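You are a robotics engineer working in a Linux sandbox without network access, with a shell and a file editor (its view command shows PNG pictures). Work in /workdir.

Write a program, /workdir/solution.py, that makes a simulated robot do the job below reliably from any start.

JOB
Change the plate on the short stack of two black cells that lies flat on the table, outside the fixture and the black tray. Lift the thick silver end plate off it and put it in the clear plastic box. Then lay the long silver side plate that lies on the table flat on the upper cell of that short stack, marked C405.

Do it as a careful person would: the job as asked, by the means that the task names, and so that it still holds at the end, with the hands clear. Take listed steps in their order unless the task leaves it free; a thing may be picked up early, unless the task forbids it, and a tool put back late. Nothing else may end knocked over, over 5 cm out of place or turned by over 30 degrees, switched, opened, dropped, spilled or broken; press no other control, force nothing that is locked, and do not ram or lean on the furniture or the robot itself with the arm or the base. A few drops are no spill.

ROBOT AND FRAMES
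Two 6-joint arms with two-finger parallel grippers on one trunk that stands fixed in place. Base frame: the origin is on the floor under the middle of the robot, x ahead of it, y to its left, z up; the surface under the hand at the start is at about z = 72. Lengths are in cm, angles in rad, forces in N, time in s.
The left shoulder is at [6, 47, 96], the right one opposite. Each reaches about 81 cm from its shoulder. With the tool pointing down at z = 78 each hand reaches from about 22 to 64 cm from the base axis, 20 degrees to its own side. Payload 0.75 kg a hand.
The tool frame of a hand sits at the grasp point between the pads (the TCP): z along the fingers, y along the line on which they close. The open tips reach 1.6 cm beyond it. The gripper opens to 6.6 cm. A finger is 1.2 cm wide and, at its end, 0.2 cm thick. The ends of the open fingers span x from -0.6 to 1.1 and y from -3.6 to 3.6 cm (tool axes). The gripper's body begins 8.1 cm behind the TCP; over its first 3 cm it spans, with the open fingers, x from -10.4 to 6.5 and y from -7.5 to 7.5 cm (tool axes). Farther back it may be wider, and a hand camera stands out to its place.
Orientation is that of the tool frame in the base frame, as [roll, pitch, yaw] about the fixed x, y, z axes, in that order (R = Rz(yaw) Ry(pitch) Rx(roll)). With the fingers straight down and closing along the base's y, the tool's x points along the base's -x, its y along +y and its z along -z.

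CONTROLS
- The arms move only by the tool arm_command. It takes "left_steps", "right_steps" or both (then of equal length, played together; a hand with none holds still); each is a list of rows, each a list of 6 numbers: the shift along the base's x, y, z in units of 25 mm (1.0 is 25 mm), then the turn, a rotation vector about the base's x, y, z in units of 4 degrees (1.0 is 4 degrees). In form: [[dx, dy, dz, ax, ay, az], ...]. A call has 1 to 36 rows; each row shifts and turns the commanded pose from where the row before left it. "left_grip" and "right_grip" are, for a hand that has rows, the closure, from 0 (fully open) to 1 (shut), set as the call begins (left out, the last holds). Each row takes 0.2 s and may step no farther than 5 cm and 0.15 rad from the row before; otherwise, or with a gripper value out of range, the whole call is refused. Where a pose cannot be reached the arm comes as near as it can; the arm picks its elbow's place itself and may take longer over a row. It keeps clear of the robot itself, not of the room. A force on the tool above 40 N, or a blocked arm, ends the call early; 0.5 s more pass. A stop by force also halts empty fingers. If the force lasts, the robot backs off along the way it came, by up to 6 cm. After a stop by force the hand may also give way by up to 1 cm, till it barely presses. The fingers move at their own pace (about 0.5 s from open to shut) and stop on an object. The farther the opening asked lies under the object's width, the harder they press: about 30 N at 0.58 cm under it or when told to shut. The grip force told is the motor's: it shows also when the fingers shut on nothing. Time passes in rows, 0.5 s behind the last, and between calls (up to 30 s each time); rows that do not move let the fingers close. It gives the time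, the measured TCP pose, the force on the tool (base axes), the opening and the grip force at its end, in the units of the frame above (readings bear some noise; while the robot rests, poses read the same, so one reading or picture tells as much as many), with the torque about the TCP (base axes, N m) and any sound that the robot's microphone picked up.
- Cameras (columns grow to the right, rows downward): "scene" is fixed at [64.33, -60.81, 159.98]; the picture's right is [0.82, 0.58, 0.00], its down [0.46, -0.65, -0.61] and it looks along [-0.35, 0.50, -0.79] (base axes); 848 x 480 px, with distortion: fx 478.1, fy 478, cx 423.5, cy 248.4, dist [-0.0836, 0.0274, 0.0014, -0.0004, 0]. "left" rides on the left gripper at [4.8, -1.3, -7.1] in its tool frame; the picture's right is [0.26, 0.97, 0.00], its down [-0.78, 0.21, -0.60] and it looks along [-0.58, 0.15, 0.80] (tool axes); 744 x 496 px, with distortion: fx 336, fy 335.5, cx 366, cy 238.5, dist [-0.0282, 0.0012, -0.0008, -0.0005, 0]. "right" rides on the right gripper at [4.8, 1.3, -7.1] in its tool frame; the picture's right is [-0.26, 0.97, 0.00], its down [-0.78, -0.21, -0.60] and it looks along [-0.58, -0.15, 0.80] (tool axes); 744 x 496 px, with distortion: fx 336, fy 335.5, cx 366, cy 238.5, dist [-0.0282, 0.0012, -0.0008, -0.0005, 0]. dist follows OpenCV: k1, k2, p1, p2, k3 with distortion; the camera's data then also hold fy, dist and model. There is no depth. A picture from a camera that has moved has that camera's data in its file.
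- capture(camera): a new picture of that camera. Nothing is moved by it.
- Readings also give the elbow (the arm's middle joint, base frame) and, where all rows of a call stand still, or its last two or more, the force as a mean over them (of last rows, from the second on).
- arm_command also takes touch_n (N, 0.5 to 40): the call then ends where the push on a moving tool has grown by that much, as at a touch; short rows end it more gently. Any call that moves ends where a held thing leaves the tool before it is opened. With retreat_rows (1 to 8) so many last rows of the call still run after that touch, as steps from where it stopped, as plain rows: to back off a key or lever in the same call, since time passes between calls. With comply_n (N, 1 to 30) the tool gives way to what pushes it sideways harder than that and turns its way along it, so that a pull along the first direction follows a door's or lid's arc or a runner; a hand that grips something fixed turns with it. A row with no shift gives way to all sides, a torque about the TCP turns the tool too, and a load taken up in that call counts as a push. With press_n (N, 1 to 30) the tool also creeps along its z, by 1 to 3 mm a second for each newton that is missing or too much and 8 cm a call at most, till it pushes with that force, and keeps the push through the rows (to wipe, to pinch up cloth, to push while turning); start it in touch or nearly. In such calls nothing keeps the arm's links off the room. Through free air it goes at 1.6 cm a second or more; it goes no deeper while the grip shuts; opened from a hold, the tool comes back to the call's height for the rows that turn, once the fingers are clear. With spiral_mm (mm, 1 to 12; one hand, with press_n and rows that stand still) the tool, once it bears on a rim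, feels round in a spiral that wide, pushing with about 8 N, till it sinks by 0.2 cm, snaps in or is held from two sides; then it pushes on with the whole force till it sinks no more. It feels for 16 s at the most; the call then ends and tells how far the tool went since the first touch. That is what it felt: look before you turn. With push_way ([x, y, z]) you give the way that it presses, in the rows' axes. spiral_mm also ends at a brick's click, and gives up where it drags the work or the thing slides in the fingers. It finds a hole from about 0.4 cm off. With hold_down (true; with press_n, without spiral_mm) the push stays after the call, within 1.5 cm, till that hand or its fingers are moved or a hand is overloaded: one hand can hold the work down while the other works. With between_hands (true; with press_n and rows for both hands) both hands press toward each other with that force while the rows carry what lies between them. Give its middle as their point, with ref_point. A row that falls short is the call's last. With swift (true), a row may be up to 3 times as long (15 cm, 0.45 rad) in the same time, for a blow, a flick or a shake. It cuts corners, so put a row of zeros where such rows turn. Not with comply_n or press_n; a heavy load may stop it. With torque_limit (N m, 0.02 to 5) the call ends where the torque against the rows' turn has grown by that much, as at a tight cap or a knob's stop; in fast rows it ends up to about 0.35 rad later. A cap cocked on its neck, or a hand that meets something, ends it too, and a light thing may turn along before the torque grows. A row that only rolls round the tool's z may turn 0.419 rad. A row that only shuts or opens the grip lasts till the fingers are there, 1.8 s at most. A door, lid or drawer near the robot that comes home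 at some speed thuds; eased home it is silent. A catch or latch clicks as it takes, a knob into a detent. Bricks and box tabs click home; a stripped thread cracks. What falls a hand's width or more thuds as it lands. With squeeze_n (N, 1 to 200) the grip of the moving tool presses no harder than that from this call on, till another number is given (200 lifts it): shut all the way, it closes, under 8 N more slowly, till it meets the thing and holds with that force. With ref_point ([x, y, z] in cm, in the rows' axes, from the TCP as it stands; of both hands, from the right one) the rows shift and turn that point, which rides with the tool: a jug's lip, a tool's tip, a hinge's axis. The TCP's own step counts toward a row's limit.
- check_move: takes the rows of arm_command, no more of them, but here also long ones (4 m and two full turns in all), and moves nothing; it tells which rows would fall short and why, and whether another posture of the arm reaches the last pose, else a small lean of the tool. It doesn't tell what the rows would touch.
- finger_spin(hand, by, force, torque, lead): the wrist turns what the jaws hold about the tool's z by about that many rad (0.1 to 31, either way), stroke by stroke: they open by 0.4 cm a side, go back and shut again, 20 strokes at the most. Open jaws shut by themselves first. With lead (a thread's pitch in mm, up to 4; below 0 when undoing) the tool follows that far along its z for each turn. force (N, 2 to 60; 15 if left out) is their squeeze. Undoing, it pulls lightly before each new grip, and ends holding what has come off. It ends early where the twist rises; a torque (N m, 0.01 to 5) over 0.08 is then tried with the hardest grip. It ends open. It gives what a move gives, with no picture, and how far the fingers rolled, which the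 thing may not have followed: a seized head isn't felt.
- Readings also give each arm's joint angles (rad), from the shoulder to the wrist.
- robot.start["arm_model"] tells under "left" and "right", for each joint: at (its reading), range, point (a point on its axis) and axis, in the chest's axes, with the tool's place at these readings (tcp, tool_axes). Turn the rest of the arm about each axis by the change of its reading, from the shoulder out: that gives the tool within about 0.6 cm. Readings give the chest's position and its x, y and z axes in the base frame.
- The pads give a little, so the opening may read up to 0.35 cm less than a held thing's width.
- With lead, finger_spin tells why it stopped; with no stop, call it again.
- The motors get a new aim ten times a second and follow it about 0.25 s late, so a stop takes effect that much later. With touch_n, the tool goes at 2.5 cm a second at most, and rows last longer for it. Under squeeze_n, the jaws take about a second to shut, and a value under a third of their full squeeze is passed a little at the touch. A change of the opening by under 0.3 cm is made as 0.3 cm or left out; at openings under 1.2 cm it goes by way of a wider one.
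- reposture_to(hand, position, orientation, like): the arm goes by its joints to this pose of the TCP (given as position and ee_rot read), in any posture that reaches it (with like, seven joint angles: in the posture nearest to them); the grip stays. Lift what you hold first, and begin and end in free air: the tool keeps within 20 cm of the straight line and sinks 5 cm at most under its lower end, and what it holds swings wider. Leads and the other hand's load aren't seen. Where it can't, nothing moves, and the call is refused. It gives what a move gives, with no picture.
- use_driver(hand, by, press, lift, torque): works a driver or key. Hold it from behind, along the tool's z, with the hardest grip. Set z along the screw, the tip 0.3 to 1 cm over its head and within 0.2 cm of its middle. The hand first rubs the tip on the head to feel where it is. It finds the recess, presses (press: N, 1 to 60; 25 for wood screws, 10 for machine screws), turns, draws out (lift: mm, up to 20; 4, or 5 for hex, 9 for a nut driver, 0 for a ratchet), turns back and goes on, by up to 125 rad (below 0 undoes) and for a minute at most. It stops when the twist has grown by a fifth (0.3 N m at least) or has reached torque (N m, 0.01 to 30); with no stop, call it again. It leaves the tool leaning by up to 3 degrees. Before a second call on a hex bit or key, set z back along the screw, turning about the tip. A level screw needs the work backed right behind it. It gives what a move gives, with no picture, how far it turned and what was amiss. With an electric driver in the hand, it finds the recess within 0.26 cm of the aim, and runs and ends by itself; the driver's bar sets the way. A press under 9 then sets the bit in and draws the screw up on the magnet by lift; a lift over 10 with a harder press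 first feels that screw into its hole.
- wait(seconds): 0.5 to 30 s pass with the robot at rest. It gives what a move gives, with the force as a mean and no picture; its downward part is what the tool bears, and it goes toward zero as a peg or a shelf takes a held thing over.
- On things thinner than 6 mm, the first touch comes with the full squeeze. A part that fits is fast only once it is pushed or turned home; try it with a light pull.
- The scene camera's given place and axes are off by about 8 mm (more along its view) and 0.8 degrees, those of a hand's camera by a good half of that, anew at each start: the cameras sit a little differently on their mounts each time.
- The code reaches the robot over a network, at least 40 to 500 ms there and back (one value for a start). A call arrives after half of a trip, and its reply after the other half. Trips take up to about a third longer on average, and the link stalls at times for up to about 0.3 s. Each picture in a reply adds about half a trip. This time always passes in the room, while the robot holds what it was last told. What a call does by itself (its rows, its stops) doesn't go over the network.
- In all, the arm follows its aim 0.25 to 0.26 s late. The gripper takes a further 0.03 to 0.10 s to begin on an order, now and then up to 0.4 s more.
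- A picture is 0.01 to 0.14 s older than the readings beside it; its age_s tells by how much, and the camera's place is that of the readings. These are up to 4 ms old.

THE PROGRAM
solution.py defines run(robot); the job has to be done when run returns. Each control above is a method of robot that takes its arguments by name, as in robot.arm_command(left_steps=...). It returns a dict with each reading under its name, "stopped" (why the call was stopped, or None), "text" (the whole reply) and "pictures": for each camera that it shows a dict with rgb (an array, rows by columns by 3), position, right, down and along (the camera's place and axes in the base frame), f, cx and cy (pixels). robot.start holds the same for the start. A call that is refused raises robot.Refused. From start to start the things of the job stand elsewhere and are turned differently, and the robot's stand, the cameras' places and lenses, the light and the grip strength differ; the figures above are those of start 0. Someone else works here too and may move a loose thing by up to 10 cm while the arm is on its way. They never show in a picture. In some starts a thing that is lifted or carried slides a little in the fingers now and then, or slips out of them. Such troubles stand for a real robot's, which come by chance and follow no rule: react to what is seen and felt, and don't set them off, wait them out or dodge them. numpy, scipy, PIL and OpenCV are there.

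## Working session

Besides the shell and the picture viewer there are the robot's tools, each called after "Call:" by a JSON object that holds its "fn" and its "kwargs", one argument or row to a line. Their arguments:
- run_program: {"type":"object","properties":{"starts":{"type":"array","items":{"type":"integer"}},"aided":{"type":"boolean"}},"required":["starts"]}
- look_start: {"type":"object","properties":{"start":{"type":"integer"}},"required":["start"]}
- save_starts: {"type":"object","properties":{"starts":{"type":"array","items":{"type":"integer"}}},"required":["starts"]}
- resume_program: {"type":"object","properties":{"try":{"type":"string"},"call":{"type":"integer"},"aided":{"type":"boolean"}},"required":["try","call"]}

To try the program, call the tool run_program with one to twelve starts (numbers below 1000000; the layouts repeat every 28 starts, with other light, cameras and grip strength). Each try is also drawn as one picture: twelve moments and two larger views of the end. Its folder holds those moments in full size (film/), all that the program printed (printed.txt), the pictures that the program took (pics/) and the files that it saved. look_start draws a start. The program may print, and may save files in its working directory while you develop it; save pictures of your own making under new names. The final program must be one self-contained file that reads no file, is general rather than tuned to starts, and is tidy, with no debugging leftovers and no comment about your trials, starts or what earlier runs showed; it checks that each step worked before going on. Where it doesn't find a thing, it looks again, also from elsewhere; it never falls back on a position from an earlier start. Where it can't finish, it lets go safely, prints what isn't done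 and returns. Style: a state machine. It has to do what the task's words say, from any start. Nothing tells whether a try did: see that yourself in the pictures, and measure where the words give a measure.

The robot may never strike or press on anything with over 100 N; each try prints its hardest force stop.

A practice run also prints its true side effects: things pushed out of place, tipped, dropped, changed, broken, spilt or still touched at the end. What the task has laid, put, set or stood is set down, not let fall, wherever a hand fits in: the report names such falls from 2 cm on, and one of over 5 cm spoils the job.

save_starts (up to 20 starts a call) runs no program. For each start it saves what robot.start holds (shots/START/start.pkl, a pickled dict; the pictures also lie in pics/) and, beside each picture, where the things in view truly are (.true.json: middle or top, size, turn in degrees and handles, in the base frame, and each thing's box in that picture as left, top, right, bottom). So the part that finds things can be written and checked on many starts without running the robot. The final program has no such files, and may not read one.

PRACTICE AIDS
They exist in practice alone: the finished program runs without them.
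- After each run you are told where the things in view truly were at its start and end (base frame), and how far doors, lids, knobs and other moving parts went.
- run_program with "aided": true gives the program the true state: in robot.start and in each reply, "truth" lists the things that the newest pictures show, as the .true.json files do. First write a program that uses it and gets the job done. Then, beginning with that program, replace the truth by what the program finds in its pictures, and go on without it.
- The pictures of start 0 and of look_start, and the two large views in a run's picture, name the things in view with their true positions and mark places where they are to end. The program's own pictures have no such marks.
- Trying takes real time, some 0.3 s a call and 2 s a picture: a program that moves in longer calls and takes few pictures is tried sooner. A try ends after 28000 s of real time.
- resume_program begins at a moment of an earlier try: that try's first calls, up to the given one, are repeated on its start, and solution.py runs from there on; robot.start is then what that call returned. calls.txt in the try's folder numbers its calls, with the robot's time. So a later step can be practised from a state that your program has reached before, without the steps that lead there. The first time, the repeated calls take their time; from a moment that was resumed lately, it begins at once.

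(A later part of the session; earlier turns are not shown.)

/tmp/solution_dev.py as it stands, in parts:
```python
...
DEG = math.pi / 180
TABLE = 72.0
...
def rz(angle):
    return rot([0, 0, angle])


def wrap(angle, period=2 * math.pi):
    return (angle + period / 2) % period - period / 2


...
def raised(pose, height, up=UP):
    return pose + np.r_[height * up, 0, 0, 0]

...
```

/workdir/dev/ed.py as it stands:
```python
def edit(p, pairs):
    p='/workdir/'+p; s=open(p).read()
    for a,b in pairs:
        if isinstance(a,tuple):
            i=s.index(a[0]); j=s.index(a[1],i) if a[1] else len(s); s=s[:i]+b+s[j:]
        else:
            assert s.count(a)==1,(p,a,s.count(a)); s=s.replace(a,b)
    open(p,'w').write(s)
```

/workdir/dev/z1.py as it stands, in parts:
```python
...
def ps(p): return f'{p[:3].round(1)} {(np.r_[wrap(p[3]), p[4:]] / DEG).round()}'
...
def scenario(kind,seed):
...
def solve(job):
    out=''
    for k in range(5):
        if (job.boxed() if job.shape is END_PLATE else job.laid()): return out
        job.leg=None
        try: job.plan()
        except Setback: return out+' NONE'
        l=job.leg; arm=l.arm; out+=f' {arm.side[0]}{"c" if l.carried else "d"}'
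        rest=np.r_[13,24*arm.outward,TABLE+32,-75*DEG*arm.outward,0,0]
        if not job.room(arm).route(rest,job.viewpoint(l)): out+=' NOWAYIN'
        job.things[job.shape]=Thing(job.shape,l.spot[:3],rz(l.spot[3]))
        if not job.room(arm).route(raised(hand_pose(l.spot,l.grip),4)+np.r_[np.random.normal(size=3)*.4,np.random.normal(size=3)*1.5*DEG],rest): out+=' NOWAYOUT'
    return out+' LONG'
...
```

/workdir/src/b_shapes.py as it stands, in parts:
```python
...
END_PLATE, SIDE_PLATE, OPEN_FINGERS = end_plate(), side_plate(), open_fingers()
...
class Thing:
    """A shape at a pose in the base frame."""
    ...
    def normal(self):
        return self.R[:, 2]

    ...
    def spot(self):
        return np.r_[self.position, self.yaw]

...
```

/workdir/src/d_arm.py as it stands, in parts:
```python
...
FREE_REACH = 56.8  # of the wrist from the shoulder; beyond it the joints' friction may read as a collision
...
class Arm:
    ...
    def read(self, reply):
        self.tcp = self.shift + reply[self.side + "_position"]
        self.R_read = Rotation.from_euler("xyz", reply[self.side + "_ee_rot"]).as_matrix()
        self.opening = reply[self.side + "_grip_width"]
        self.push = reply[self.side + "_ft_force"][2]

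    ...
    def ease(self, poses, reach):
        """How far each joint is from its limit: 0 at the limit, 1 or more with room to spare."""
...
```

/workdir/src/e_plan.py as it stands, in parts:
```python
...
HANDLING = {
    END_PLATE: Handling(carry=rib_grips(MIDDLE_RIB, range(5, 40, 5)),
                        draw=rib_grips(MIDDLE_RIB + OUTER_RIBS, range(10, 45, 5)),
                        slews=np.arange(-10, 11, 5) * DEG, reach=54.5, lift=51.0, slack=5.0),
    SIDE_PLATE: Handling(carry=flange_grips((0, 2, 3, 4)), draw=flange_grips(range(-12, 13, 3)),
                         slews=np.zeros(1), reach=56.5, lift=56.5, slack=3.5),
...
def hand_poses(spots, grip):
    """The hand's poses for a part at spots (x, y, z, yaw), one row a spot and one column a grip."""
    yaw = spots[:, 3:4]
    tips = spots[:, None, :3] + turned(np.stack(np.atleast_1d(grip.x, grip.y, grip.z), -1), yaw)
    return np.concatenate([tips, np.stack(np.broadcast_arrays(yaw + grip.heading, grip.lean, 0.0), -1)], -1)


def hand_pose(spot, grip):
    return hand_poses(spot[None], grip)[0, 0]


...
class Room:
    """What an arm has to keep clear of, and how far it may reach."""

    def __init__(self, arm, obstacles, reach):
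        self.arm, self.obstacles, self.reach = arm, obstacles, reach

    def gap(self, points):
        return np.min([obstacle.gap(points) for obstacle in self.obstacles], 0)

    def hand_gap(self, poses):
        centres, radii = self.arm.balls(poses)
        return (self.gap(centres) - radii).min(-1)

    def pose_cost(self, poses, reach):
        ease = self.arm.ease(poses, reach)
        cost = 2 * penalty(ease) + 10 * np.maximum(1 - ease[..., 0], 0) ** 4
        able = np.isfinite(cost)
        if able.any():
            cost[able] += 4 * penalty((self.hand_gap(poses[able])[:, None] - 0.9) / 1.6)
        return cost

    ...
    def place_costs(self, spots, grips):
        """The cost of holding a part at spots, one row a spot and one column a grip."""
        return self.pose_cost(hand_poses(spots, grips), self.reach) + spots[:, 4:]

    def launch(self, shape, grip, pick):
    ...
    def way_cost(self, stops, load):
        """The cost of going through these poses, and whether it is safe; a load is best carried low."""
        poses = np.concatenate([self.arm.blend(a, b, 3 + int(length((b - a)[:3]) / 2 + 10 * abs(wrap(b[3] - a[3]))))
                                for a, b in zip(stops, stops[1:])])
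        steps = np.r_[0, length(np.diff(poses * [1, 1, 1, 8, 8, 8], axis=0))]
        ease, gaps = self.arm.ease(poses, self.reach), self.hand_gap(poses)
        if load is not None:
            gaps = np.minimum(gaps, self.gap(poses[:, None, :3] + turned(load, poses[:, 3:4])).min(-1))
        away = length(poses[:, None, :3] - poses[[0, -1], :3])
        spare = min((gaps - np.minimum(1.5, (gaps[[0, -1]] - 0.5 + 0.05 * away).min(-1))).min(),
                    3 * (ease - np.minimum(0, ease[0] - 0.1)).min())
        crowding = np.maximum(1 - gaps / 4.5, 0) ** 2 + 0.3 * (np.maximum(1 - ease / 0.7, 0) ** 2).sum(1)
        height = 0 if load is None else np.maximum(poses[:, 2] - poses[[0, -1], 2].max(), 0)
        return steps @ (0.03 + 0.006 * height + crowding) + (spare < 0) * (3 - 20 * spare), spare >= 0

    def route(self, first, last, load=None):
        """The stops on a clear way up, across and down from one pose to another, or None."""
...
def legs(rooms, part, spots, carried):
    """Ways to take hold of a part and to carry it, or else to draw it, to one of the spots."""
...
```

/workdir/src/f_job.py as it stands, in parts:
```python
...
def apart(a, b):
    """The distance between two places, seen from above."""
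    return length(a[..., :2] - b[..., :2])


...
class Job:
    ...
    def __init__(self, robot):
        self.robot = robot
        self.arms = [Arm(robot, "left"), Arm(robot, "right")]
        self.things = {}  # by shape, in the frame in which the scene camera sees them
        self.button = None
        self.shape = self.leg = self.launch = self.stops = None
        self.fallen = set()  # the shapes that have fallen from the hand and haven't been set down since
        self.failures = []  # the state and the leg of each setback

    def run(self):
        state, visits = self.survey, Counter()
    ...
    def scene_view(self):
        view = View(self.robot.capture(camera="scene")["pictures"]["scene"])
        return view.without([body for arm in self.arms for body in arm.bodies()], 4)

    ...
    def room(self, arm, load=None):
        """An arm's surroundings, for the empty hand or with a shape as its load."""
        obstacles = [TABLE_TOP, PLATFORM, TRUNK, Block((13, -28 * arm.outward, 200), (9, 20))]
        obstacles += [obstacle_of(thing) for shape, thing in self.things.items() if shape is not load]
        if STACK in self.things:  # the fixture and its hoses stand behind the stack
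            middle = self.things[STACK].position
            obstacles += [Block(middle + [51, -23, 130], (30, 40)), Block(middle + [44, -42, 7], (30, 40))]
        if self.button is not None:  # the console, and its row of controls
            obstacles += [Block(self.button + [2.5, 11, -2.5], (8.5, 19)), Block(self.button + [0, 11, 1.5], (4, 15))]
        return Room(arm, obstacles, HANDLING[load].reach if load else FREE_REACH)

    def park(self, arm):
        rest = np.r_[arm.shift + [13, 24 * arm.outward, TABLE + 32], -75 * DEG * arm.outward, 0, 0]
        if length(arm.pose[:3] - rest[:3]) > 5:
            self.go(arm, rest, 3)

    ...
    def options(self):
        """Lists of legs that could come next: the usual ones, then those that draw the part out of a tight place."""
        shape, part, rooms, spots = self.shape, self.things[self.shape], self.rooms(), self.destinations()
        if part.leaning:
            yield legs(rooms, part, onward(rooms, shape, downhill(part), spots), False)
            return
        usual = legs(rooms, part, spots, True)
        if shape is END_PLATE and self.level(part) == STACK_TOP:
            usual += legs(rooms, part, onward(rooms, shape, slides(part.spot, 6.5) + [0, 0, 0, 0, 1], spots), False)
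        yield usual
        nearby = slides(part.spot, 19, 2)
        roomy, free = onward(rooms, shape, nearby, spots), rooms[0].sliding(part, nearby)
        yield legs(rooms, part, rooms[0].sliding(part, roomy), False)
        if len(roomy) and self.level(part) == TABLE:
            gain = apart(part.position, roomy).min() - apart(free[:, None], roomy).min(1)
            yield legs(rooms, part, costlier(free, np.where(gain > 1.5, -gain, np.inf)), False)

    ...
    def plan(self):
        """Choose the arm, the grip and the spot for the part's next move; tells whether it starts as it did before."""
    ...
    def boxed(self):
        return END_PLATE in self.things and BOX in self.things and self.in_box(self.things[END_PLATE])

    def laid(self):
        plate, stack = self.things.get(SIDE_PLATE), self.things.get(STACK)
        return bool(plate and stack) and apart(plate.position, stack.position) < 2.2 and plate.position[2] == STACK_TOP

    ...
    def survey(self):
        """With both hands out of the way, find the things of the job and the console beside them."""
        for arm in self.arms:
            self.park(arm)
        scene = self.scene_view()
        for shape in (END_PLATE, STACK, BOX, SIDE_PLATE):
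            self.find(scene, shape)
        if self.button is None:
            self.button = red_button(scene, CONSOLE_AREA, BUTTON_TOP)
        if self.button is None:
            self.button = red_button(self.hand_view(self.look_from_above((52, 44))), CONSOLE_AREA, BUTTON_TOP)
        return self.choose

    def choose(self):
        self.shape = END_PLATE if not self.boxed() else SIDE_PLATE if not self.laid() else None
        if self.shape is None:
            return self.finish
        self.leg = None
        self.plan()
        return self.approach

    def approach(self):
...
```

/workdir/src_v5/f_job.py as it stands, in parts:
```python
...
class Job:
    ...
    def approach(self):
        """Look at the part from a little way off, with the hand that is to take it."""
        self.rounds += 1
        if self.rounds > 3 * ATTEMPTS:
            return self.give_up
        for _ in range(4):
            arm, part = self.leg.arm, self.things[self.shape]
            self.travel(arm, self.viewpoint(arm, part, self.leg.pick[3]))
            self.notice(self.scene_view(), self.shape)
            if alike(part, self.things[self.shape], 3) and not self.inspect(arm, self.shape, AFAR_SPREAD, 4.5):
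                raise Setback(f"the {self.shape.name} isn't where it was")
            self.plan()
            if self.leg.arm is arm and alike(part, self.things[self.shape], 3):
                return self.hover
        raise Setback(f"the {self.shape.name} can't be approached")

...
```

```bash
cd /workdir; cat src/b_shapes.py src/c_vision.py; cat dev/diag.py
```

```text
# ---------------------------------------------------------------- shapes

def line(a, b, step):
    """Samples (point, tangent) of a straight edge."""
    a, span = np.array(a, float), np.subtract(b, a)
    n = max(1, round(length(span) / step))
    return [np.r_[a + span * (i + 0.5) / n, span / length(span)] for i in range(n)]


def arc(centre, radius, first, last, n):
    angles = first + (last - first) * (np.arange(n) + 0.5) / n
    return list(np.c_[centre + radius * unit(angles), unit(angles + math.pi / 2)])


def rectangle(xs, ys, z, step):
    return ([e for y in ys for e in line([xs[0], y, z], [xs[1], y, z], step)]
            + [e for x in xs for e in line([x, ys[0], z], [x, ys[1], z], step)])


def cuboid(xs, ys, zs, step):
    """The twelve edges of a block or a pocket; the upper ones count most."""
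    return (rectangle(xs, ys, zs[1], step) + rectangle(xs, ys, zs[0], 1.6 * step)
            + [e for x, y in grid(xs, ys) for e in line([x, y, zs[0]], [x, y, zs[1]], 1.6 * step)])


def rounded(x, y, z, radius, step):
    edges = [e for s in (1, -1) for e in line([radius - x, s * y, z], [x - radius, s * y, z], step)
             + line([s * x, radius - y, z], [s * x, y - radius, z], step)]
    for k, (sx, sy) in enumerate([(1, 1), (-1, 1), (-1, -1), (1, -1)]):
        edges += arc([sx * (x - radius), sy * (y - radius), z], radius, k * math.pi / 2, (k + 1) * math.pi / 2, 5)
    return edges


def both(half):
    return -half, half


class Shape:
    """A part's size, edges and solid blocks; the origin is the middle of its underside, x its long axis."""

    def __init__(self, name, size, edges, blocks):
        self.name, self.size = name, np.array(size)
        self.points, self.tangents = np.split(np.array(edges), 2, axis=1)
        self.blocks = np.reshape(blocks, (-1, 3, 2)) + [0.02, -0.02]
        self.corners = grid(both(0.5), both(0.5), (0, 1)) * size

    def seen_from(self, eye):
        """The edges (points, tangents) that the part itself doesn't hide from an eye."""
        rays = (eye - self.points)[:, None, :, None] + 1e-9
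        crossings = np.sort((self.blocks - self.points[:, None, :, None]) / rays, -1)
        hidden = (crossings[..., 1].min(-1) > np.maximum(crossings[..., 0].max(-1), 0)).any(1)
        return self.points[~hidden], self.tangents[~hidden]


def end_plate(width=5.85, inner=5.28, rib=0.3, cross=(2.41, 2.8), bar=7.5, end=9.05, floor=0.52):
    """A thick plate with six pockets between a rim, a middle rib and two cross ribs."""
    edges = cuboid(both(end), both(width), (0, 2), 0.8)
    for xs in ((-bar, -cross[1]), both(cross[0]), (cross[1], bar)):
        edges += [e for ys in ((-inner, -rib), (rib, inner)) for e in cuboid(xs, ys, (floor, 2), 1.2)]
    blocks = [(both(end), both(width), (0, floor))]
    blocks += [(both(end), ys, (0, 2)) for ys in ((-width, -inner), both(rib), (inner, width))]
    blocks += [(xs, both(width), (0, 2)) for xs in ((-end, -bar), (-cross[1], -cross[0]), cross, (bar, end))]
    return Shape("end plate", (18.2, 11.8, 2.0), edges, blocks)


def side_plate(end=14.5, inner=5.24, width=5.4, sheet=0.15, top=1.6, far=12.6, near=4.55, row=3.0, hole=0.47):
    """A sheet with eight holes and two upturned flanges."""
    edges = [e for y, z in grid(both(1), (sheet, top)) for e in line([-end, y * inner, z], [end, y * inner, z], 1.3)]
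    edges += [e for y, z in grid(both(1), (0, top)) for e in line([-end, y * width, z], [end, y * width, z], 1.3)]
    edges += [e for x in both(end) for e in line([x, -inner, sheet], [x, inner, sheet], 0.5)]
    for x, y in grid(both(far) + both(near), both(row)):
        edges += arc([x, y, sheet], hole, 0, 2 * math.pi, 10)
    blocks = [(both(end), both(width), (0, sheet))]
    blocks += [(both(end), ys, (0, top)) for ys in ((-width, -inner), (inner, width))]
    return Shape("side plate", (29.0, 10.8, 1.6), edges, blocks)


def open_fingers():
    """The outlines of the open fingers and of their cut-outs, in the tool frame."""
    heel, notch = (-0.07, 3.34, 1.59), (0.27, 3.56, -0.14)
    lines = [((0.92, 3.58, 1.62), (1.72, 5.54, -2.6), 0.15), ((1.0, 3.34, 1.6), heel, 0.06),
             (heel, (-1.86, 3.85, -3.2), 0.15), (notch, (-0.85, 3.87, -3.2), 0.25), (notch, (0.56, 3.82, -2.0), 0.25)]
    edges = np.array([e for a, b, step in lines for e in line(a, b, step)])
    return Shape("fingers", (0, 0, 0), np.r_[edges, edges * np.tile([1, -1, 1], 2)], [])


END_PLATE, SIDE_PLATE, OPEN_FINGERS = end_plate(), side_plate(), open_fingers()
STACK = Shape("stack", (18.2, 11.8, 9.0), cuboid(both(9.1), both(5.9), (0, 9), 0.55)
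              + rectangle(both(9.1), both(5.9), 4.5, 2.0), [both(9.1), both(5.9), (0, 9)])
BOX = Shape("box", (32.1, 24.1, 16.2), rounded(15.97, 11.97, 15.7, 5.0, 1.0) + rounded(14.78, 10.78, 16.1, 3.9, 1.0)
            + rounded(13.2, 9.2, 0.5, 3.4, 1.2), [])


class Thing:
    """A shape at a pose in the base frame."""

    def __init__(self, shape, position, R):
        self.shape, self.position, self.R = shape, np.array(position, float), R

    @property
    def yaw(self):
        return math.atan2(self.R[1, 0], self.R[0, 0])

    @property
    def normal(self):
        return self.R[:, 2]

    @property
    def leaning(self):
        return self.normal[2] < math.cos(12 * DEG)

    @property
    def spot(self):
        return np.r_[self.position, self.yaw]

    @property
    def middle(self):
        return self.world([0, 0, self.shape.size[2] / 2])

    def facing(self, eye):
        """How squarely its top faces an eye: 1 from straight above, 0 edge on."""
        return self.normal @ (eye - self.position) / length(eye - self.position)

    def world(self, local):
        return np.asarray(local) @ self.R.T + self.position

    def local(self, world):
        return (np.asarray(world) - self.position) @ self.R


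# ---------------------------------------------------------------- vision

FINE_SCALES = [(1.2, 1), (0.7, 1)]  # blur in pixels, and the stride through a shape's edge samples
CHANCE = 0.15  # the quality of a match with nothing in particular
DOUBT = 0.004  # how strongly a fit is drawn to its guess

# How far a fit may stray from its guess: the thing's shift and turn, then the camera's turn.
SCENE_SPREAD = np.r_[1, 1, 1, np.radians([0, 0, 2, 0, 0, 0])]
AFAR_SPREAD = np.r_[1.5, 1.5, 0.7, np.radians([0, 0, 4, 3.5, 3.5, 0])]
CLOSE_SPREAD = np.r_[0.7, 0.7, 0.5, np.radians([0, 0, 2, 1.5, 1.5, 0])]
CARRIED_SPREAD = np.r_[1.2, 1.2, 1, np.radians([5, 5, 3, 0, 0, 0])]
LEANING_SPREAD = np.r_[1, 1, 1, np.radians([5, 5, 3, 0, 0, 0])]
MOUNT_SPREAD = np.r_[0.55, 0.55, 0.55, np.radians([0.3, 0.3, 0.3, 0, 0, 0])]


class Camera:
    """A camera's lens and pose; `pivot` is the point about which its pose may be turned wrongly."""

    def __init__(self, lens, position, R, pivot):
        self.lens, self.position, self.R, self.pivot = lens, position, R, pivot

    def turned(self, turn):
        return Camera(self.lens, self.pivot + turn @ (self.position - self.pivot), self.R @ turn.T, self.pivot)

    def project(self, points):
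        return self.pixels((points - self.position) @ self.R.T)

    def plane(self, xs, ys, z):
        """Where the points of a level grid lie in the picture."""
        return np.float32(self.project(np.stack(np.broadcast_arrays(xs[None, :], ys[:, None], z), -1)))

    def pixels(self, q):
        """Where points given in the camera's own axes lie in its picture."""
        fx, fy, cx, cy, k1, k2, p1, p2, k3 = self.lens
        depth = np.maximum(q[..., 2], 0.3)
        x, y = np.clip(q[..., 0] / depth, -1.5, 1.5), np.clip(q[..., 1] / depth, -1.2, 1.2)
        r2 = x * x + y * y
        gain = 1 + r2 * (k1 + r2 * (k2 + r2 * k3)) + 2 * (p1 * y + p2 * x)
        return np.stack([fx * (x * gain + p2 * r2) + cx, fy * (y * gain + p1 * r2) + cy], -1)


def blur(image, sigma):
    return cv2.GaussianBlur(image, (0, 0), sigma)


def edge_field(image, free):
    """Edge direction (as a doubled angle) times a contrast-free strength, per pixel."""
    smooth = blur(image, 0.8)
    gx, gy = cv2.Sobel(smooth, cv2.CV_32F, 1, 0), cv2.Sobel(smooth, cv2.CV_32F, 0, 1)
    xx, yy, xy = (gx * gx).sum(2), (gy * gy).sum(2), (gx * gy).sum(2)
    energy = xx + yy
    noise = np.percentile(energy[free], 30) if free.any() else 0.0
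    field = np.dstack([xx - yy, 2 * xy]) / (0.5 * energy + blur(energy, 2.0) + 6 * noise + 4)[..., None]
    return (field * free[..., None]).astype(np.float32)


class View:
    """One picture, with the parts of it that are hidden."""

    def __init__(self, picture, pivot=None):
        position = np.array(picture["position"], float)
        lens = [float(a) for a in (picture["f"], picture.get("fy", picture["f"]), picture["cx"], picture["cy"],
                                   *picture.get("dist", [0] * 5))]
        R = Rotation.from_matrix([picture["right"], picture["down"], picture["along"]]).as_matrix()
        self.camera = Camera(lens, position, R, position if pivot is None else pivot)
        self.rgb = picture["rgb"]
        self.image = np.float32(self.rgb) @ np.float32([[0.33, 0.25], [0.34, 0.0], [0.33, -0.25]])  # grey and hue
        self.free = np.zeros(self.rgb.shape[:2], np.uint8)
        self.free[3:-3, 3:-3] = 1
        self.fields = {}
        self.scales = [(2, 2)] + FINE_SCALES if pivot is None else [(6, 3), (3.5, 2), (2, 1)] + FINE_SCALES

    def shows(self, pixels):
        return cv2.remap(self.free, pixels, None, cv2.INTER_NEAREST)[0]

    def field(self, sigma):
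        """The edge field, blurred so that a lone edge keeps its strength."""
        if not self.fields:
            self.fields[0] = edge_field(self.image, self.free > 0)
        if sigma not in self.fields:
            self.fields[sigma] = blur(self.fields[0], sigma) * math.sqrt(sigma + 0.3)
        return self.fields[sigma]

    def without(self, bodies, margin=3):
        """A copy in which whatever lies behind the given convex bodies is hidden."""
        view = copy.copy(self)
        view.free, view.fields = self.free.copy(), {}
        for body in bodies:
            hull = cv2.convexHull(np.clip(self.camera.project(body), -9000, 9000).astype(np.int32))
            cv2.fillConvexPoly(view.free, hull, 0)
            cv2.polylines(view.free, [hull], True, 0, 2 * margin)
        return view

    def flat_field(self, camera, xs, ys, z):
        """The edge field of the picture laid out on a level plane."""
        pixels = camera.plane(xs, ys, z)
        free = cv2.remap(self.free, pixels, None, cv2.INTER_NEAREST) > 0
        return edge_field(cv2.remap(self.image, pixels, None, cv2.INTER_LINEAR), free)


def seen_edges(thing, camera):
    return thing.shape.seen_from(thing.local(camera.position))


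def level_lies(shape, z):
    return [Thing(shape, z * UP, rz(yaw)) for yaw in np.arange(0, 180, 3) * DEG]


def leaning_lies(shape):
    """A shape tilted and turned in all ways, with its lowest corner on the table."""
    steps = np.arange(-60, 61, 12) * DEG
    tilts = [rot(tilt) for tilt in grid(steps, steps, [0]) if 0.1 < length(tilt) < 1.1]
    return [Thing(shape, (TABLE - (shape.corners @ tilt[2]).min()) * UP, rz(yaw) @ tilt)
            for tilt in tilts for yaw in np.arange(0, 180, 5) * DEG]


def sweep(view, camera, lies, area, count):
    """The best few places in an area (x0, x1, y0, y1) for a thing in one of these lies, with their scores."""
    cell, shape = 0.5, lies[0].shape
    pad = math.ceil(length(shape.size) / 2 / cell) + 2
    nx, ny = round((area[1] - area[0]) / cell) + 1, round((area[3] - area[2]) / cell) + 1
    xs = area[0] + (np.arange(2 * (nx + 2 * pad)) / 2 - pad) * cell
    ys = area[2] + (np.arange(2 * (ny + 2 * pad)) / 2 - pad) * cell

    @functools.cache
    def layer(height):
        return blur(view.flat_field(camera, xs, ys, 0.75 * height), 1.3)[::2, ::2]

    @functools.cache
    def response(height, angle):
        return layer(height) @ np.float32([-math.cos(angle * math.pi / 12), -math.sin(angle * math.pi / 12)])

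    scores = np.zeros((len(lies), ny, nx), np.float32)
    for lie, score in zip(lies, scores):
        ray = middle_of(area) + lie.position - camera.position
        points, tangents = shape.seen_from(-ray @ lie.R)
        points, tangents = lie.world(points[tangents[:, 2] == 0]), tangents[tangents[:, 2] == 0] @ lie.R.T
        ways = tangents - ray * tangents[:, 2:] / ray[2]
        angles = np.round(np.arctan2(ways[:, 1], ways[:, 0]) * 24 / math.pi) % 24
        samples = np.c_[points[:, :2] / cell + pad, points[:, 2] / 0.75, angles].round().astype(int)
        for i, j, height, angle in samples.tolist():
            score += response(height, angle)[j:j + ny, i:i + nx]
        score /= max(len(points), 1)
    axes, found = np.array([lie.R[:, 0] for lie in lies]), []
    for _ in range(count):
        k, j, i = np.unravel_index(scores.argmax(), scores.shape)
        position = lies[k].position + [area[0] + i * cell, area[2] + j * cell, 0]
        found.append((scores[k, j, i], Thing(shape, position, lies[k].R)))
        scores[abs(axes @ axes[k]) > math.cos(20 * DEG), max(0, j - 3):j + 4, max(0, i - 3):i + 4] = -1
    return found


class Match(namedtuple("Match", "thing turn quality share")):
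    """A fitted thing, the camera's turn, how well the edges in view agree, and the share of them that is in view."""

    @property
    def evidence(self):
        return (self.quality - CHANCE) * self.share


class Matcher:
    """Fits a thing's pose and the camera's turn to the edges of one picture, from many starts at once.

    The nine unknowns are the thing's shift and turn from a guess and the camera's turn, all in base axes.
    """

    def __init__(self, view, guess, spread):
        self.view, self.guess, self.spread = view, guess, np.maximum(spread, 1e-4)

    def project(self, x, points):
        camera, guess = self.view.camera, self.guess
        look = camera.R @ Rotation.from_rotvec(-x[:, 6:]).as_matrix()
        R = look @ Rotation.from_rotvec(x[:, 3:6]).as_matrix() @ guess.R
        origin = np.einsum("nij,nj->ni", look, guess.position + x[:, :3] - camera.pivot)
        origin += camera.R @ (camera.pivot - camera.position)
        return camera.pixels(np.float32(points) @ np.float32(R.swapaxes(1, 2)) + np.float32(origin[:, None]))

    def solution(self, x):
        return Thing(self.guess.shape, self.guess.position + x[:3], rot(x[3:6]) @ self.guess.R), rot(x[6:])

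    def climb(self, x, sigma, stride):
        """Move each row of x uphill on the edge field blurred by sigma; gives the rows, best first, and its rating."""
        thing, turn = self.solution(x[0])
        points, tangents = (a[::stride] for a in seen_edges(thing, self.view.camera.turned(turn)))
        way = self.project(x, points + 0.1 * tangents) - self.project(x, points)
        normal = way[..., ::-1] * np.float32([1, -1]) / (length(way)[..., None] + 1e-9)
        doubled = np.stack([normal[..., 0] ** 2 - normal[..., 1] ** 2, 2 * normal[..., 0] * normal[..., 1]], -1)
        nudged = self.project(x[0] + np.r_[np.zeros((1, 9)), np.eye(9) * 2e-3], points)
        slopes = dot(nudged[1:] - nudged[0], normal[0]) / 2e-3 * self.view.shows(nudged[:1])
        field, width = self.view.field(sigma), math.hypot(sigma, 0.9)
        count = max(self.view.shows(nudged[:1]).sum(), 0.4 * len(points))

        def response(pixels):
            return dot(cv2.remap(field, pixels, None, cv2.INTER_LINEAR), doubled)

        pull = DOUBT / self.spread ** 2
        stiffness = 0.3 * slopes @ slopes.T / count / width ** 2 + np.diag(pull + 0.05 / self.spread ** 2)
        give = np.linalg.inv(stiffness)
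        for _ in range(5):
            pixels = self.project(x, points)
            uphill = (response(pixels + width * normal) - response(pixels - width * normal)) / width
            x = x + (uphill @ slopes.T / count - pull * x) @ give
        scores = response(self.project(x, points)).sum(1) / count
        order = np.argsort(0.5 * x ** 2 @ pull - scores)
        return x[order], scores[order[0]], count / len(points)

    def best(self, starts, tilt=(0, 0, 0)):
        """Thin out random starts from coarse to fine, then twice more round the winner."""
        random = np.random.default_rng(0)
        x = np.r_[np.zeros(6), tilt][None]
        for scales, share in ((self.view.scales, 1.0), (FINE_SCALES, 0.4), (FINE_SCALES[1:], 0.25)):
            x = np.r_[x[:1], x[0] + random.normal(size=(int(starts * share), 9)) * self.spread * share]
            for sigma, stride in scales:
                x, *rating = self.climb(x, sigma, stride)
                x = x[:max(len(x) // 6, 10)]
        return Match(*self.solution(x[0]), *rating)


def search(view, shape, regions, spread):
    """Matches of a shape that lies level in one of the regions (area, height), turned any way."""
    tilts = grid((-1, 0, 1), (-1, 0, 1), [0]) * spread[6:] if spread[6] else np.zeros((1, 3))
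    count = 1 if spread[6] else 8
    found = [(score, thing, tilt, area) for tilt in tilts for area, z in regions
             for score, thing in sweep(view, view.camera.turned(rot(tilt)), level_lies(shape, z), area, count)
             if thing.facing(view.camera.position) > 0.3]
    found.sort(key=lambda guess: -guess[0])
    matches = [(Matcher(view, thing, spread).best(400, tilt), area) for _, thing, tilt, area in found[:8]]
    return [match for match, area in matches if within(match.thing.position, area + np.tile(both(0.7), 2))]


def search_leaning(view, shape, area):
    """Matches of a shape that stands on the table in an area and leans on something; none is seen edge on."""
    eye = view.camera.position
    lies = [lie for lie in leaning_lies(shape) if lie.facing(eye - middle_of(area)) > 0.55]
    guesses = [thing for _, thing in sweep(view, view.camera, lies, area, 40) if thing.facing(eye) > 0.55]
    matches = [Matcher(view, thing, LEANING_SPREAD).best(600) for thing in guesses[:12]]
    return [match for match in matches if match.thing.leaning and match.thing.facing(eye) > 0.55]


def middle_of(area):
    return np.array([area[0] + area[1], area[2] + area[3], 0]) / 2


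def around(place, distance):
    return np.repeat(place[:2], 2) + np.tile(both(distance), 2)


def overlap(area, other):
    return np.where([True, False] * 2, np.maximum(area, other), np.minimum(area, other))


def within(place, area):
    return area[0] <= place[0] <= area[1] and area[2] <= place[1] <= area[3]


def red_button(view, area, z):
    """Where a round red button lies in an area, if one is seen there."""
    cell = 0.25
    xs, ys = np.arange(area[0], area[1], cell), np.arange(area[2], area[3], cell)
    r, g, b = cv2.remap(view.rgb, view.camera.plane(xs, ys, z), None, cv2.INTER_LINEAR).astype(float).transpose(2, 0, 1)
    red = (r > 1.5 * np.maximum(g, b) + 10) & (abs(g - b) < 0.25 * r)
    _, _, stats, centres = cv2.connectedComponentsWithStats(red.astype(np.uint8))
    for (_, _, width, height, count), (i, j) in sorted(zip(stats[1:], centres[1:]), key=lambda blob: -blob[0][4]):
        if 4 < count * cell ** 2 < 30 and max(width, height) * cell < 8:
            return np.array([area[0] + i * cell, area[2] + j * cell, z])
    return None




# ======== diagnostics (development only)
import pickle, time, traceback
np.set_printoptions(suppress=True, precision=2, linewidth=200)
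LOG = []; TRUE = {}; CUR = {}
def truth_things(tl):
    T = {}
    for t in tl or []:
        if 'foot_top_z' not in t or 'yaw' not in t: continue
        p = np.array([*t['centre'][:2], t['foot_top_z'][0]]); R = rz(np.radians(t['yaw'])); th = None
        if t['name'] == 'end plate': th = Thing(END_PLATE, p, R)
        if t['name'] == 'side plate': th = Thing(SIDE_PLATE, p, R)
        if t['name'] == 'reject box': th = Thing(BOX, p, R)
        if t['name'] == 'battery cell' and 77.5 < t['centre'][2] < 80 and abs(t['centre'][1]) < 15 and t['centre'][0] < 64 and t.get('tilt', 0) < 20: th = Thing(STACK, [p[0], p[1] - 0.2, 72], R)
        if th: th.raw = t; T[th.shape] = th
    return T
class Spy:
    def __init__(s, r): s.r = r; s.start = r.start; s.Refused = r.Refused; s.t = 0; s.n = 0; s.pics = 0; TRUE.update(truth_things(r.start.get('truth')))
    def arm_command(s, **k):
        r = s.r.arm_command(**k); s.t = r['t']; s.n += 1
        if r['stopped']: print('   STOP', s.n, r['stopped'][:90])
        extra = [l for l in r['text'].split('\n') if 'sound' in l.lower() or 'heard' in l.lower()]
        if extra: print('   SOUND', s.n, extra)
        side = 'left' if 'left_steps' in k else 'right'
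        LOG.append(('cmd', side, np.sum(k[side + '_steps'], 0), len(k[side + '_steps']), {a: b for a, b in r.items() if a.startswith(side) or a in ('t', 'stopped')}, np.array(k[side + '_steps'])))
        return r
    def capture(s, camera):
        r = s.r.capture(camera=camera); s.n += 1; s.pics += 1; TRUE.update(truth_things(r.get('truth')))
        job = CUR['job']; pic = dict(r['pictures'][camera]); pic['rgb'] = cv2.imencode('.png', pic['rgb'])[1]
        LOG.append(('pic', camera, pic, r.get('truth'), [(a.tcp, a.R_read, a.twist, a.opening, a.shift) for a in job.arms], CUR.get('state'),
                    {sh.name: (t.position.copy(), t.yaw) for sh, t in job.things.items()}, job.leg and tuple(job.leg.grip), job.shape and job.shape.name))
        return r
def terr(th):
    tr = TRUE.get(th.shape)
    if tr is None: return f'at {th.position.round(1)} {th.yaw / DEG:.0f}'
    return f'err {(th.position - tr.position).round(1)} {wrap(th.yaw - tr.yaw, math.pi) / DEG:.0f}' + (f' LEAN {math.acos(th.normal[2]) / DEG:.0f}' if th.leaning else '') + (f' true tilt {tr.raw.get("tilt")}' if tr.raw.get('tilt') else '')
def ps(p): return f'{p[:3].round(1)} {(np.r_[wrap(p[3]), p[4:]] / DEG).round()}'
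def wrapm(cls, name, before=None, after=None):
    f = getattr(cls, name)
    def g(self, *a, **k):
        if before: before(self, *a, **k)
        r = f(self, *a, **k)
        if after: after(self, r, *a, **k)
        return r
    setattr(cls, name, g)
PEEK = False
for _n in ('survey', 'choose', 'approach', 'hover', 'grasp', 'draw', 'flatten', 'lift', 'carry', 'aim', 'set_down', 'recover', 'finish', 'give_up'):
    def _b(self, _n=_n):
        CUR['state'] = _n; print(f'[{_n}] call {self.robot.n} t {self.robot.t:.0f}')
        if PEEK and _n in ('lift', 'draw', 'aim'):
            self.robot.capture(self.leg.arm.side)
    wrapm(Job, _n, _b)
_Mbest = Matcher.best
def _best(self, *a):
    m = _Mbest(self, *a); CUR.setdefault('q', []).append(m.quality); return m
Matcher.best = _best
def _match(self, m, view, shape, *a):
    print(f'    #{self.robot.pics} {shape.name}', f'q{m.quality:.2f} s{m.share:.2f} {terr(m.thing)}' if m else f'NONE q{max(CUR["q"], default=0):.2f}'); CUR['q'] = []
wrapm(Job, 'match', lambda *a: CUR.update(q=[]), _match)
def _plan(self, r):
    l = self.leg; pl = hand_pose(l.spot, l.grip)
    if not r: print(f'    plan {l.arm.side} c{l.cost:.1f} {"carry" if l.carried else "draw"} grip {np.array(l.grip[:2]).round(1)} pick {ps(l.pick)} place {ps(pl)} reach {l.arm.posture(np.array([l.pick, pl])).reach.round(1)}')
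wrapm(Job, 'plan', None, _plan)
wrapm(Job, 'reroute', None, lambda self, r, f: print('    route', [ps(s) for s in self.stops[-1:]], len(self.stops), 'from', ps(f), 'R %.1f' % self.leg.arm.posture(f).reach))
wrapm(Arm, 'correct', None, lambda self, r, *a: print('    shift', self.shift.round(1), 'twist', (cv2.Rodrigues(self.twist)[0].ravel() / DEG).round(1), '' if r else 'REJECTED'))
wrapm(Job, 'check_load', lambda *a: CUR.update(q=[]), lambda self, r, s: print('    load q%.2f' % CUR['q'][-1], terr(self.held())))
wrapm(Job, 'hand_view', lambda *a: CUR.update(q=[]), lambda self, r, arm: print('    mount q%.2f' % CUR['q'][-1], arm.mount.round(2)))
def _low(self, r, pose, *a):
    e = self.pose - pose; e[3] = wrap(e[3]); print(f'    lowered: off {e[:3].round(1)} {(e[3:] / DEG).round(1)}')
wrapm(Arm, 'lower', None, _low)
wrapm(Arm, 'grip', None, lambda self, r, o: o == 0 and print('    shut', self.opening))
import io, contextlib
def run(robot):
    spy = CUR['spy'] = Spy(robot); job = CUR['job'] = Job(spy); t0 = time.process_time(); out = io.StringIO()
    with contextlib.redirect_stdout(out):
        try: job.run()
        except Exception: print('CRASH', traceback.format_exc())
    open('diag.txt', 'w').write(out.getvalue())
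    print('\n'.join(l[:110] for l in out.getvalue().split('\n') if l.startswith(('Setback', 'Done', 'Not', 'CRASH', '   STOP', '   SOUND')))[-700:])
    print('calls', spy.n, 'pics', spy.pics, 't', spy.t, 'cpu %.0f' % (time.process_time() - t0), 'legs', out.getvalue().count('[grasp]'))
    pickle.dump((robot.start['arm_model'], {k: v for k, v in robot.start.items() if k not in ('pictures',)}, LOG), open('log.pkl', 'wb'))
```

```bash
cd /workdir; cp -r src src_v7; cat > /tmp/e1.py <<'EOF'
exec(open('/workdir/dev/ed.py').read())
edit('src/e_plan.py',[('''        return self.pose_cost(hand_poses(spots, grips), self.reach) + spots[:, 4:]
''','''        poses = hand_poses(spots, grips)
        approachable = self.arm.ease(raised(poses, 5), np.inf).min(-1) > 0.1
        return np.where(approachable, self.pose_cost(poses, self.reach), np.inf) + spots[:, 4:]
''')])
EOF
python3 /tmp/e1.py; cat dev/s1.py | head -20; ./build.sh; cat > /tmp/q1.py <<'EOF'
exec(open('/workdir/dev/z1.py').read().split("if __name__=='__main__':\n  for kind")[0])
for seed in (17,51,66,81):
    job,th=scenario('box',seed); t=time.time(); print(seed, solve(job), '%.0fs'%(time.time()-t))
EOF
python3 /tmp/q1.py
```

```text
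exec(open('/workdir/dev/rp.py').read())
def shot(s):
    d=pickle.load(open(f'/workdir/shots/{s}/start.pkl','rb')); tl=json.load(open(f'/workdir/shots/{s}/pics/000_scene.true.json'))
    if isinstance(tl,dict): tl=tl.get('things',tl)
    return d,truth_things(tl)
def scene(d):
    arms=[Arm(Fake(d),s) for s in('left','right')]
    return View(d['pictures']['scene']).without([b for a in arms for b in a.bodies()],4)
if __name__=='__main__':
  for s in map(int,sys.argv[1:] or range(40)):
    d,T=shot(s); v=scene(d); out=f'{s:2d}'; F={}; t0=time.time()
    for sh in(END_PLATE,STACK,BOX,SIDE_PLATE):
        reg=[(around(F[END_PLATE],4),TABLE)] if sh is STACK else [(WORK_AREA,z) for z in([TABLE,STACK_TOP] if sh is END_PLATE else [TABLE])]
        m=search(v.without([t.world(t.shape.corners) for t in F.values() if t.shape is not BOX],1),sh,reg,np.array([1,1,1,0,0,2*DEG,0,0,0]))
        ray=m.thing.position-v.camera.position; tr=T[sh]; p=m.thing.position+ray*(tr.position[2]-m.thing.position[2])/ray[2]; F[sh]=m.thing
        if sh is END_PLATE: e0=p-tr.position
        dy=wrap(m.thing.yaw-tr.yaw,math.pi)/DEG; ok=length((p-tr.position)[:2])<4.2 and abs(dy)<4
        out+=f' | {sh.name[:4]} q{m.quality:.2f} dz{m.thing.position[2]-tr.position[2]:4.1f} {(p-tr.position-e0*(sh is not END_PLATE))[:2].round(1)} {dy:.0f}{"" if ok else " BAD"}'.ljust(40)
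    print(out,'%.1f'%(time.time()-t0),flush=True)
1567 solution.py
17  rc NOWAYOUT 2s
51  rd rc 3s
66  rd rc 3s
81  ld lc lc lc lc LONG 20s
```

```bash
cd /workdir; cat > /tmp/q2.py <<'EOF'
exec(open('/workdir/dev/z1.py').read().split("if __name__=='__main__':\n  for kind")[0])
job,th=scenario('box',17)
print({k.name:(v.position.round(1),round(v.yaw/DEG)) for k,v in job.things.items()})
job.plan(); l=job.leg; arm=l.arm; pl=hand_pose(l.spot,l.grip); print(l.cost, ps(l.pick), ps(pl))
job.things[job.shape]=Thing(job.shape,l.spot[:3],rz(l.spot[3]))
room=job.room(arm); rest=np.r_[13,24*arm.outward,TABLE+32,-75*DEG*arm.outward,0,0]
for h in range(0,24,2):
    p=raised(pl,h); print(h, arm.ease(p,FREE_REACH).round(1), room.hand_gap(p).round(1))
n=0
for i in range(30):
    n+= bool(room.route(raised(pl,4)+np.r_[np.random.normal(size=3)*.4,np.random.normal(size=3)*1.5*DEG],rest))
print(n)
EOF
python3 /tmp/q2.py
```

```text
{'end plate': (array([54.8, -3. , 81. ]), -90), 'side plate': (array([57.9, 21.2, 72. ]), 87), 'stack': (array([53., -3., 72.]), 0), 'box': (array([ 43.5, -36.2,  72. ]), 3)}
4.491557394765404 [54.8 -2.4 81.5] [80. 35.  0.] [ 46.2 -36.1  72.9] [ 3. 35.  0.]
0 [ 5.9  2.1  7.4  0.8 12.1  0.5  0.2  6.2] 0.9
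2 [ 5.9  2.   8.2  0.6 12.5  0.6  0.7  6.2] 2.7
4 [ 6.   2.   9.1  0.4 12.8  0.9  1.3  6.2] 2.9
6 [ 6.   2.   9.9  0.1 13.2  1.3  2.1  6.2] 3.2
8 [ 6.   2.  10.6 -0.  13.4  1.8  3.2  6.2] 3.4
10 [ 6.   2.  11.4 -0.1 13.6  2.5  4.7  6.2] 4.1
12 [ 5.9  2.1 12.1 -0.1 13.6  3.3  6.4  6.2] 5.4
14 [ 5.8  2.2 12.8  0.  13.4  4.   7.8  6.2] 6.8
16 [ 5.7  2.3 13.4  0.2 13.   4.5  8.9  6.2] 7.7
18 [ 5.5  2.4 13.9  0.5 12.7  4.8  9.7  6.2] 8.8
20 [ 5.4  2.6 14.4  0.8 12.2  5.1 10.3  6.2] 10.2
22 [ 5.2  2.8 14.8  1.1 11.8  5.3 10.7  6.2] 11.7
27
```

```bash
cd /workdir; cat > /tmp/e2.py <<'EOF'
exec(open('/workdir/dev/ed.py').read())
edit('src/e_plan.py',[('''    """What an arm has to keep clear of, and how far it may reach."""

    def __init__(self, arm, obstacles, reach):
        self.arm, self.obstacles, self.reach = arm, obstacles, reach
''','''    """What an arm has to keep clear of, how far it may reach, and how much of its margins it may give up."""

    def __init__(self, arm, obstacles, reach, leeway):
        self.arm, self.obstacles, self.reach, self.leeway = arm, obstacles, reach, leeway
'''),
('''                    3 * (ease - np.minimum(0, ease[0] - 0.1)).min())
''','''                    3 * (ease - np.minimum(0, ease[0] - 0.1)).min()) + self.leeway
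''')])
edit('src/f_job.py',[('''        return Room(arm, obstacles, HANDLING[load].reach if load else FREE_REACH)
''','''        leeway = np.interp(self.rounds, [3, 7], [0, 0.8])  # for a part that is hemmed in
        return Room(arm, obstacles, HANDLING[load].reach if load else FREE_REACH, leeway)
'''),
('''        self.failures = []  # the state and the leg of each setback
''','''        self.failures = []  # the state and the leg of each setback
        self.rounds = 0  # how often the work on the present part has begun anew
'''),
('''        for arm in self.arms:
            self.park(arm)
        scene = self.scene_view()
''','''        self.rounds += 1
        for arm in self.arms:
            self.park(arm)
        scene = self.scene_view()
'''),
('''        self.shape = END_PLATE if not self.boxed() else SIDE_PLATE if not self.laid() else None
        if self.shape is None:
            return self.finish
        self.leg = None
''','''        shape = END_PLATE if not self.boxed() else SIDE_PLATE if not self.laid() else None
        if shape is None:
            return self.finish
        if shape is not self.shape:
            self.shape, self.rounds = shape, 0
        self.leg = None
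''')])
EOF
python3 /tmp/e2.py; ./build.sh; sed -i 's/for k in range(5):/for k in range(8):\n        job.rounds=k/' dev/z1.py; cat > /tmp/q3.py <<'EOF'
exec(open('/workdir/dev/z1.py').read().split("if __name__=='__main__':\n  for kind")[0])
job,th=scenario('box',81)
print({k.name:(v.position.round(1),round(v.yaw/DEG)) for k,v in job.things.items()})
for k in range(8):
    job.rounds=k; job.leg=None
    if job.boxed(): break
    job.plan(); l=job.leg; arm=l.arm; pl=hand_pose(l.spot,l.grip); print(k,l.arm.side,l.carried,round(l.cost,1), ps(l.pick), ps(pl), l.spot.round(1))
    job.things[job.shape]=Thing(job.shape,l.spot[:3],rz(l.spot[3]))
EOF
python3 /tmp/q3.py
```

```text
1572 solution.py
{'end plate': (array([59.8,  2. , 81. ]), -90), 'side plate': (array([41.5, 26.4, 72. ]), 35), 'stack': (array([58.,  2., 72.]), 0), 'box': (array([ 45.7, -17.2,  72. ]), -7)}
0 left False 8.1 [54.2  6.7 81.5] [-85.  30.   0.] [50.6  3.7 81.5] [-40.  30.   0.] [57.8  5.  81.  -0.7  7.6]
1 left True 4.0 [58.3  4.6 81.5] [-40.  35.   0.] [34.6  4.2 72.5] [15. 35.  0.] [34.   4.  72.   0.3  3.6]
2 left True 3.7 [33.9  4.  72.5] [-165.   15.    0.] [34.1  4.  72.5] [15. 15.  0.] [34.   4.  72.   3.4  3.6]
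3 left True 3.7 [33.9  4.  72.5] [-165.   15.    0.] [34.1  4.  72.5] [15. 15.  0.] [34.   4.  72.   0.3  3.6]
4 left True 3.7 [33.9  4.  72.5] [-165.   15.    0.] [34.1  4.  72.5] [15. 15.  0.] [34.   4.  72.   3.4  3.6]
5 left True 3.7 [33.9  4.  72.5] [-165.   15.    0.] [34.1  4.  72.5] [15. 15.  0.] [34.   4.  72.   0.3  3.6]
6 left True 3.7 [33.9  4.  72.5] [-165.   15.    0.] [34.1  4.  72.5] [15. 15.  0.] [34.   4.  72.   3.4  3.6]
7 right True 0.4 [34.2  4.1 72.5] [15. 20. -0.] [ 45.9 -17.2  72.9] [-7. 20.  0.] [ 45.7 -17.2  72.4   3.    0. ]
```

```bash
cd /workdir; cat > /tmp/e3.py <<'EOF'
exec(open('/workdir/dev/ed.py').read())
edit('src/f_job.py',[('''        usual = legs(rooms, part, spots, True)
''','''        elsewhere = (apart(spots, part.position) > 3) | (abs(wrap(spots[:, 3] - part.yaw, math.pi)) > 20 * DEG)
        usual = legs(rooms, part, spots[elsewhere | (spots[:, 2] > TABLE)], True)
''')])
EOF
python3 /tmp/e3.py; ./build.sh; python3 /tmp/q3.py; python3 /tmp/q1.py
```

```text
1573 solution.py
{'end plate': (array([59.8,  2. , 81. ]), -90), 'side plate': (array([41.5, 26.4, 72. ]), 35), 'stack': (array([58.,  2., 72.]), 0), 'box': (array([ 45.7, -17.2,  72. ]), -7)}
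0 left False 8.1 [54.2  6.7 81.5] [-85.  30.   0.] [50.6  3.7 81.5] [-40.  30.   0.] [57.8  5.  81.  -0.7  7.6]
1 left True 4.0 [58.3  4.6 81.5] [-40.  35.   0.] [34.6  4.2 72.5] [15. 35.  0.] [34.   4.  72.   0.3  3.6]
2 left True 6.2 [33.9  4.  72.5] [-165.   15.    0.] [30.1  4.  72.5] [ 0. 15.  0.] [30.   4.  72.   3.1  6.2]
3 right True 1.2 [30.   4.  72.5] [ 5. 10. -0.] [ 45.8 -17.2  72.9] [-7. 10.  0.] [ 45.7 -17.2  72.4   3.    0. ]
17  rc 2s
51  rd rc 3s
66  rd rc 2s
81  ld lc lc rc 9s
```

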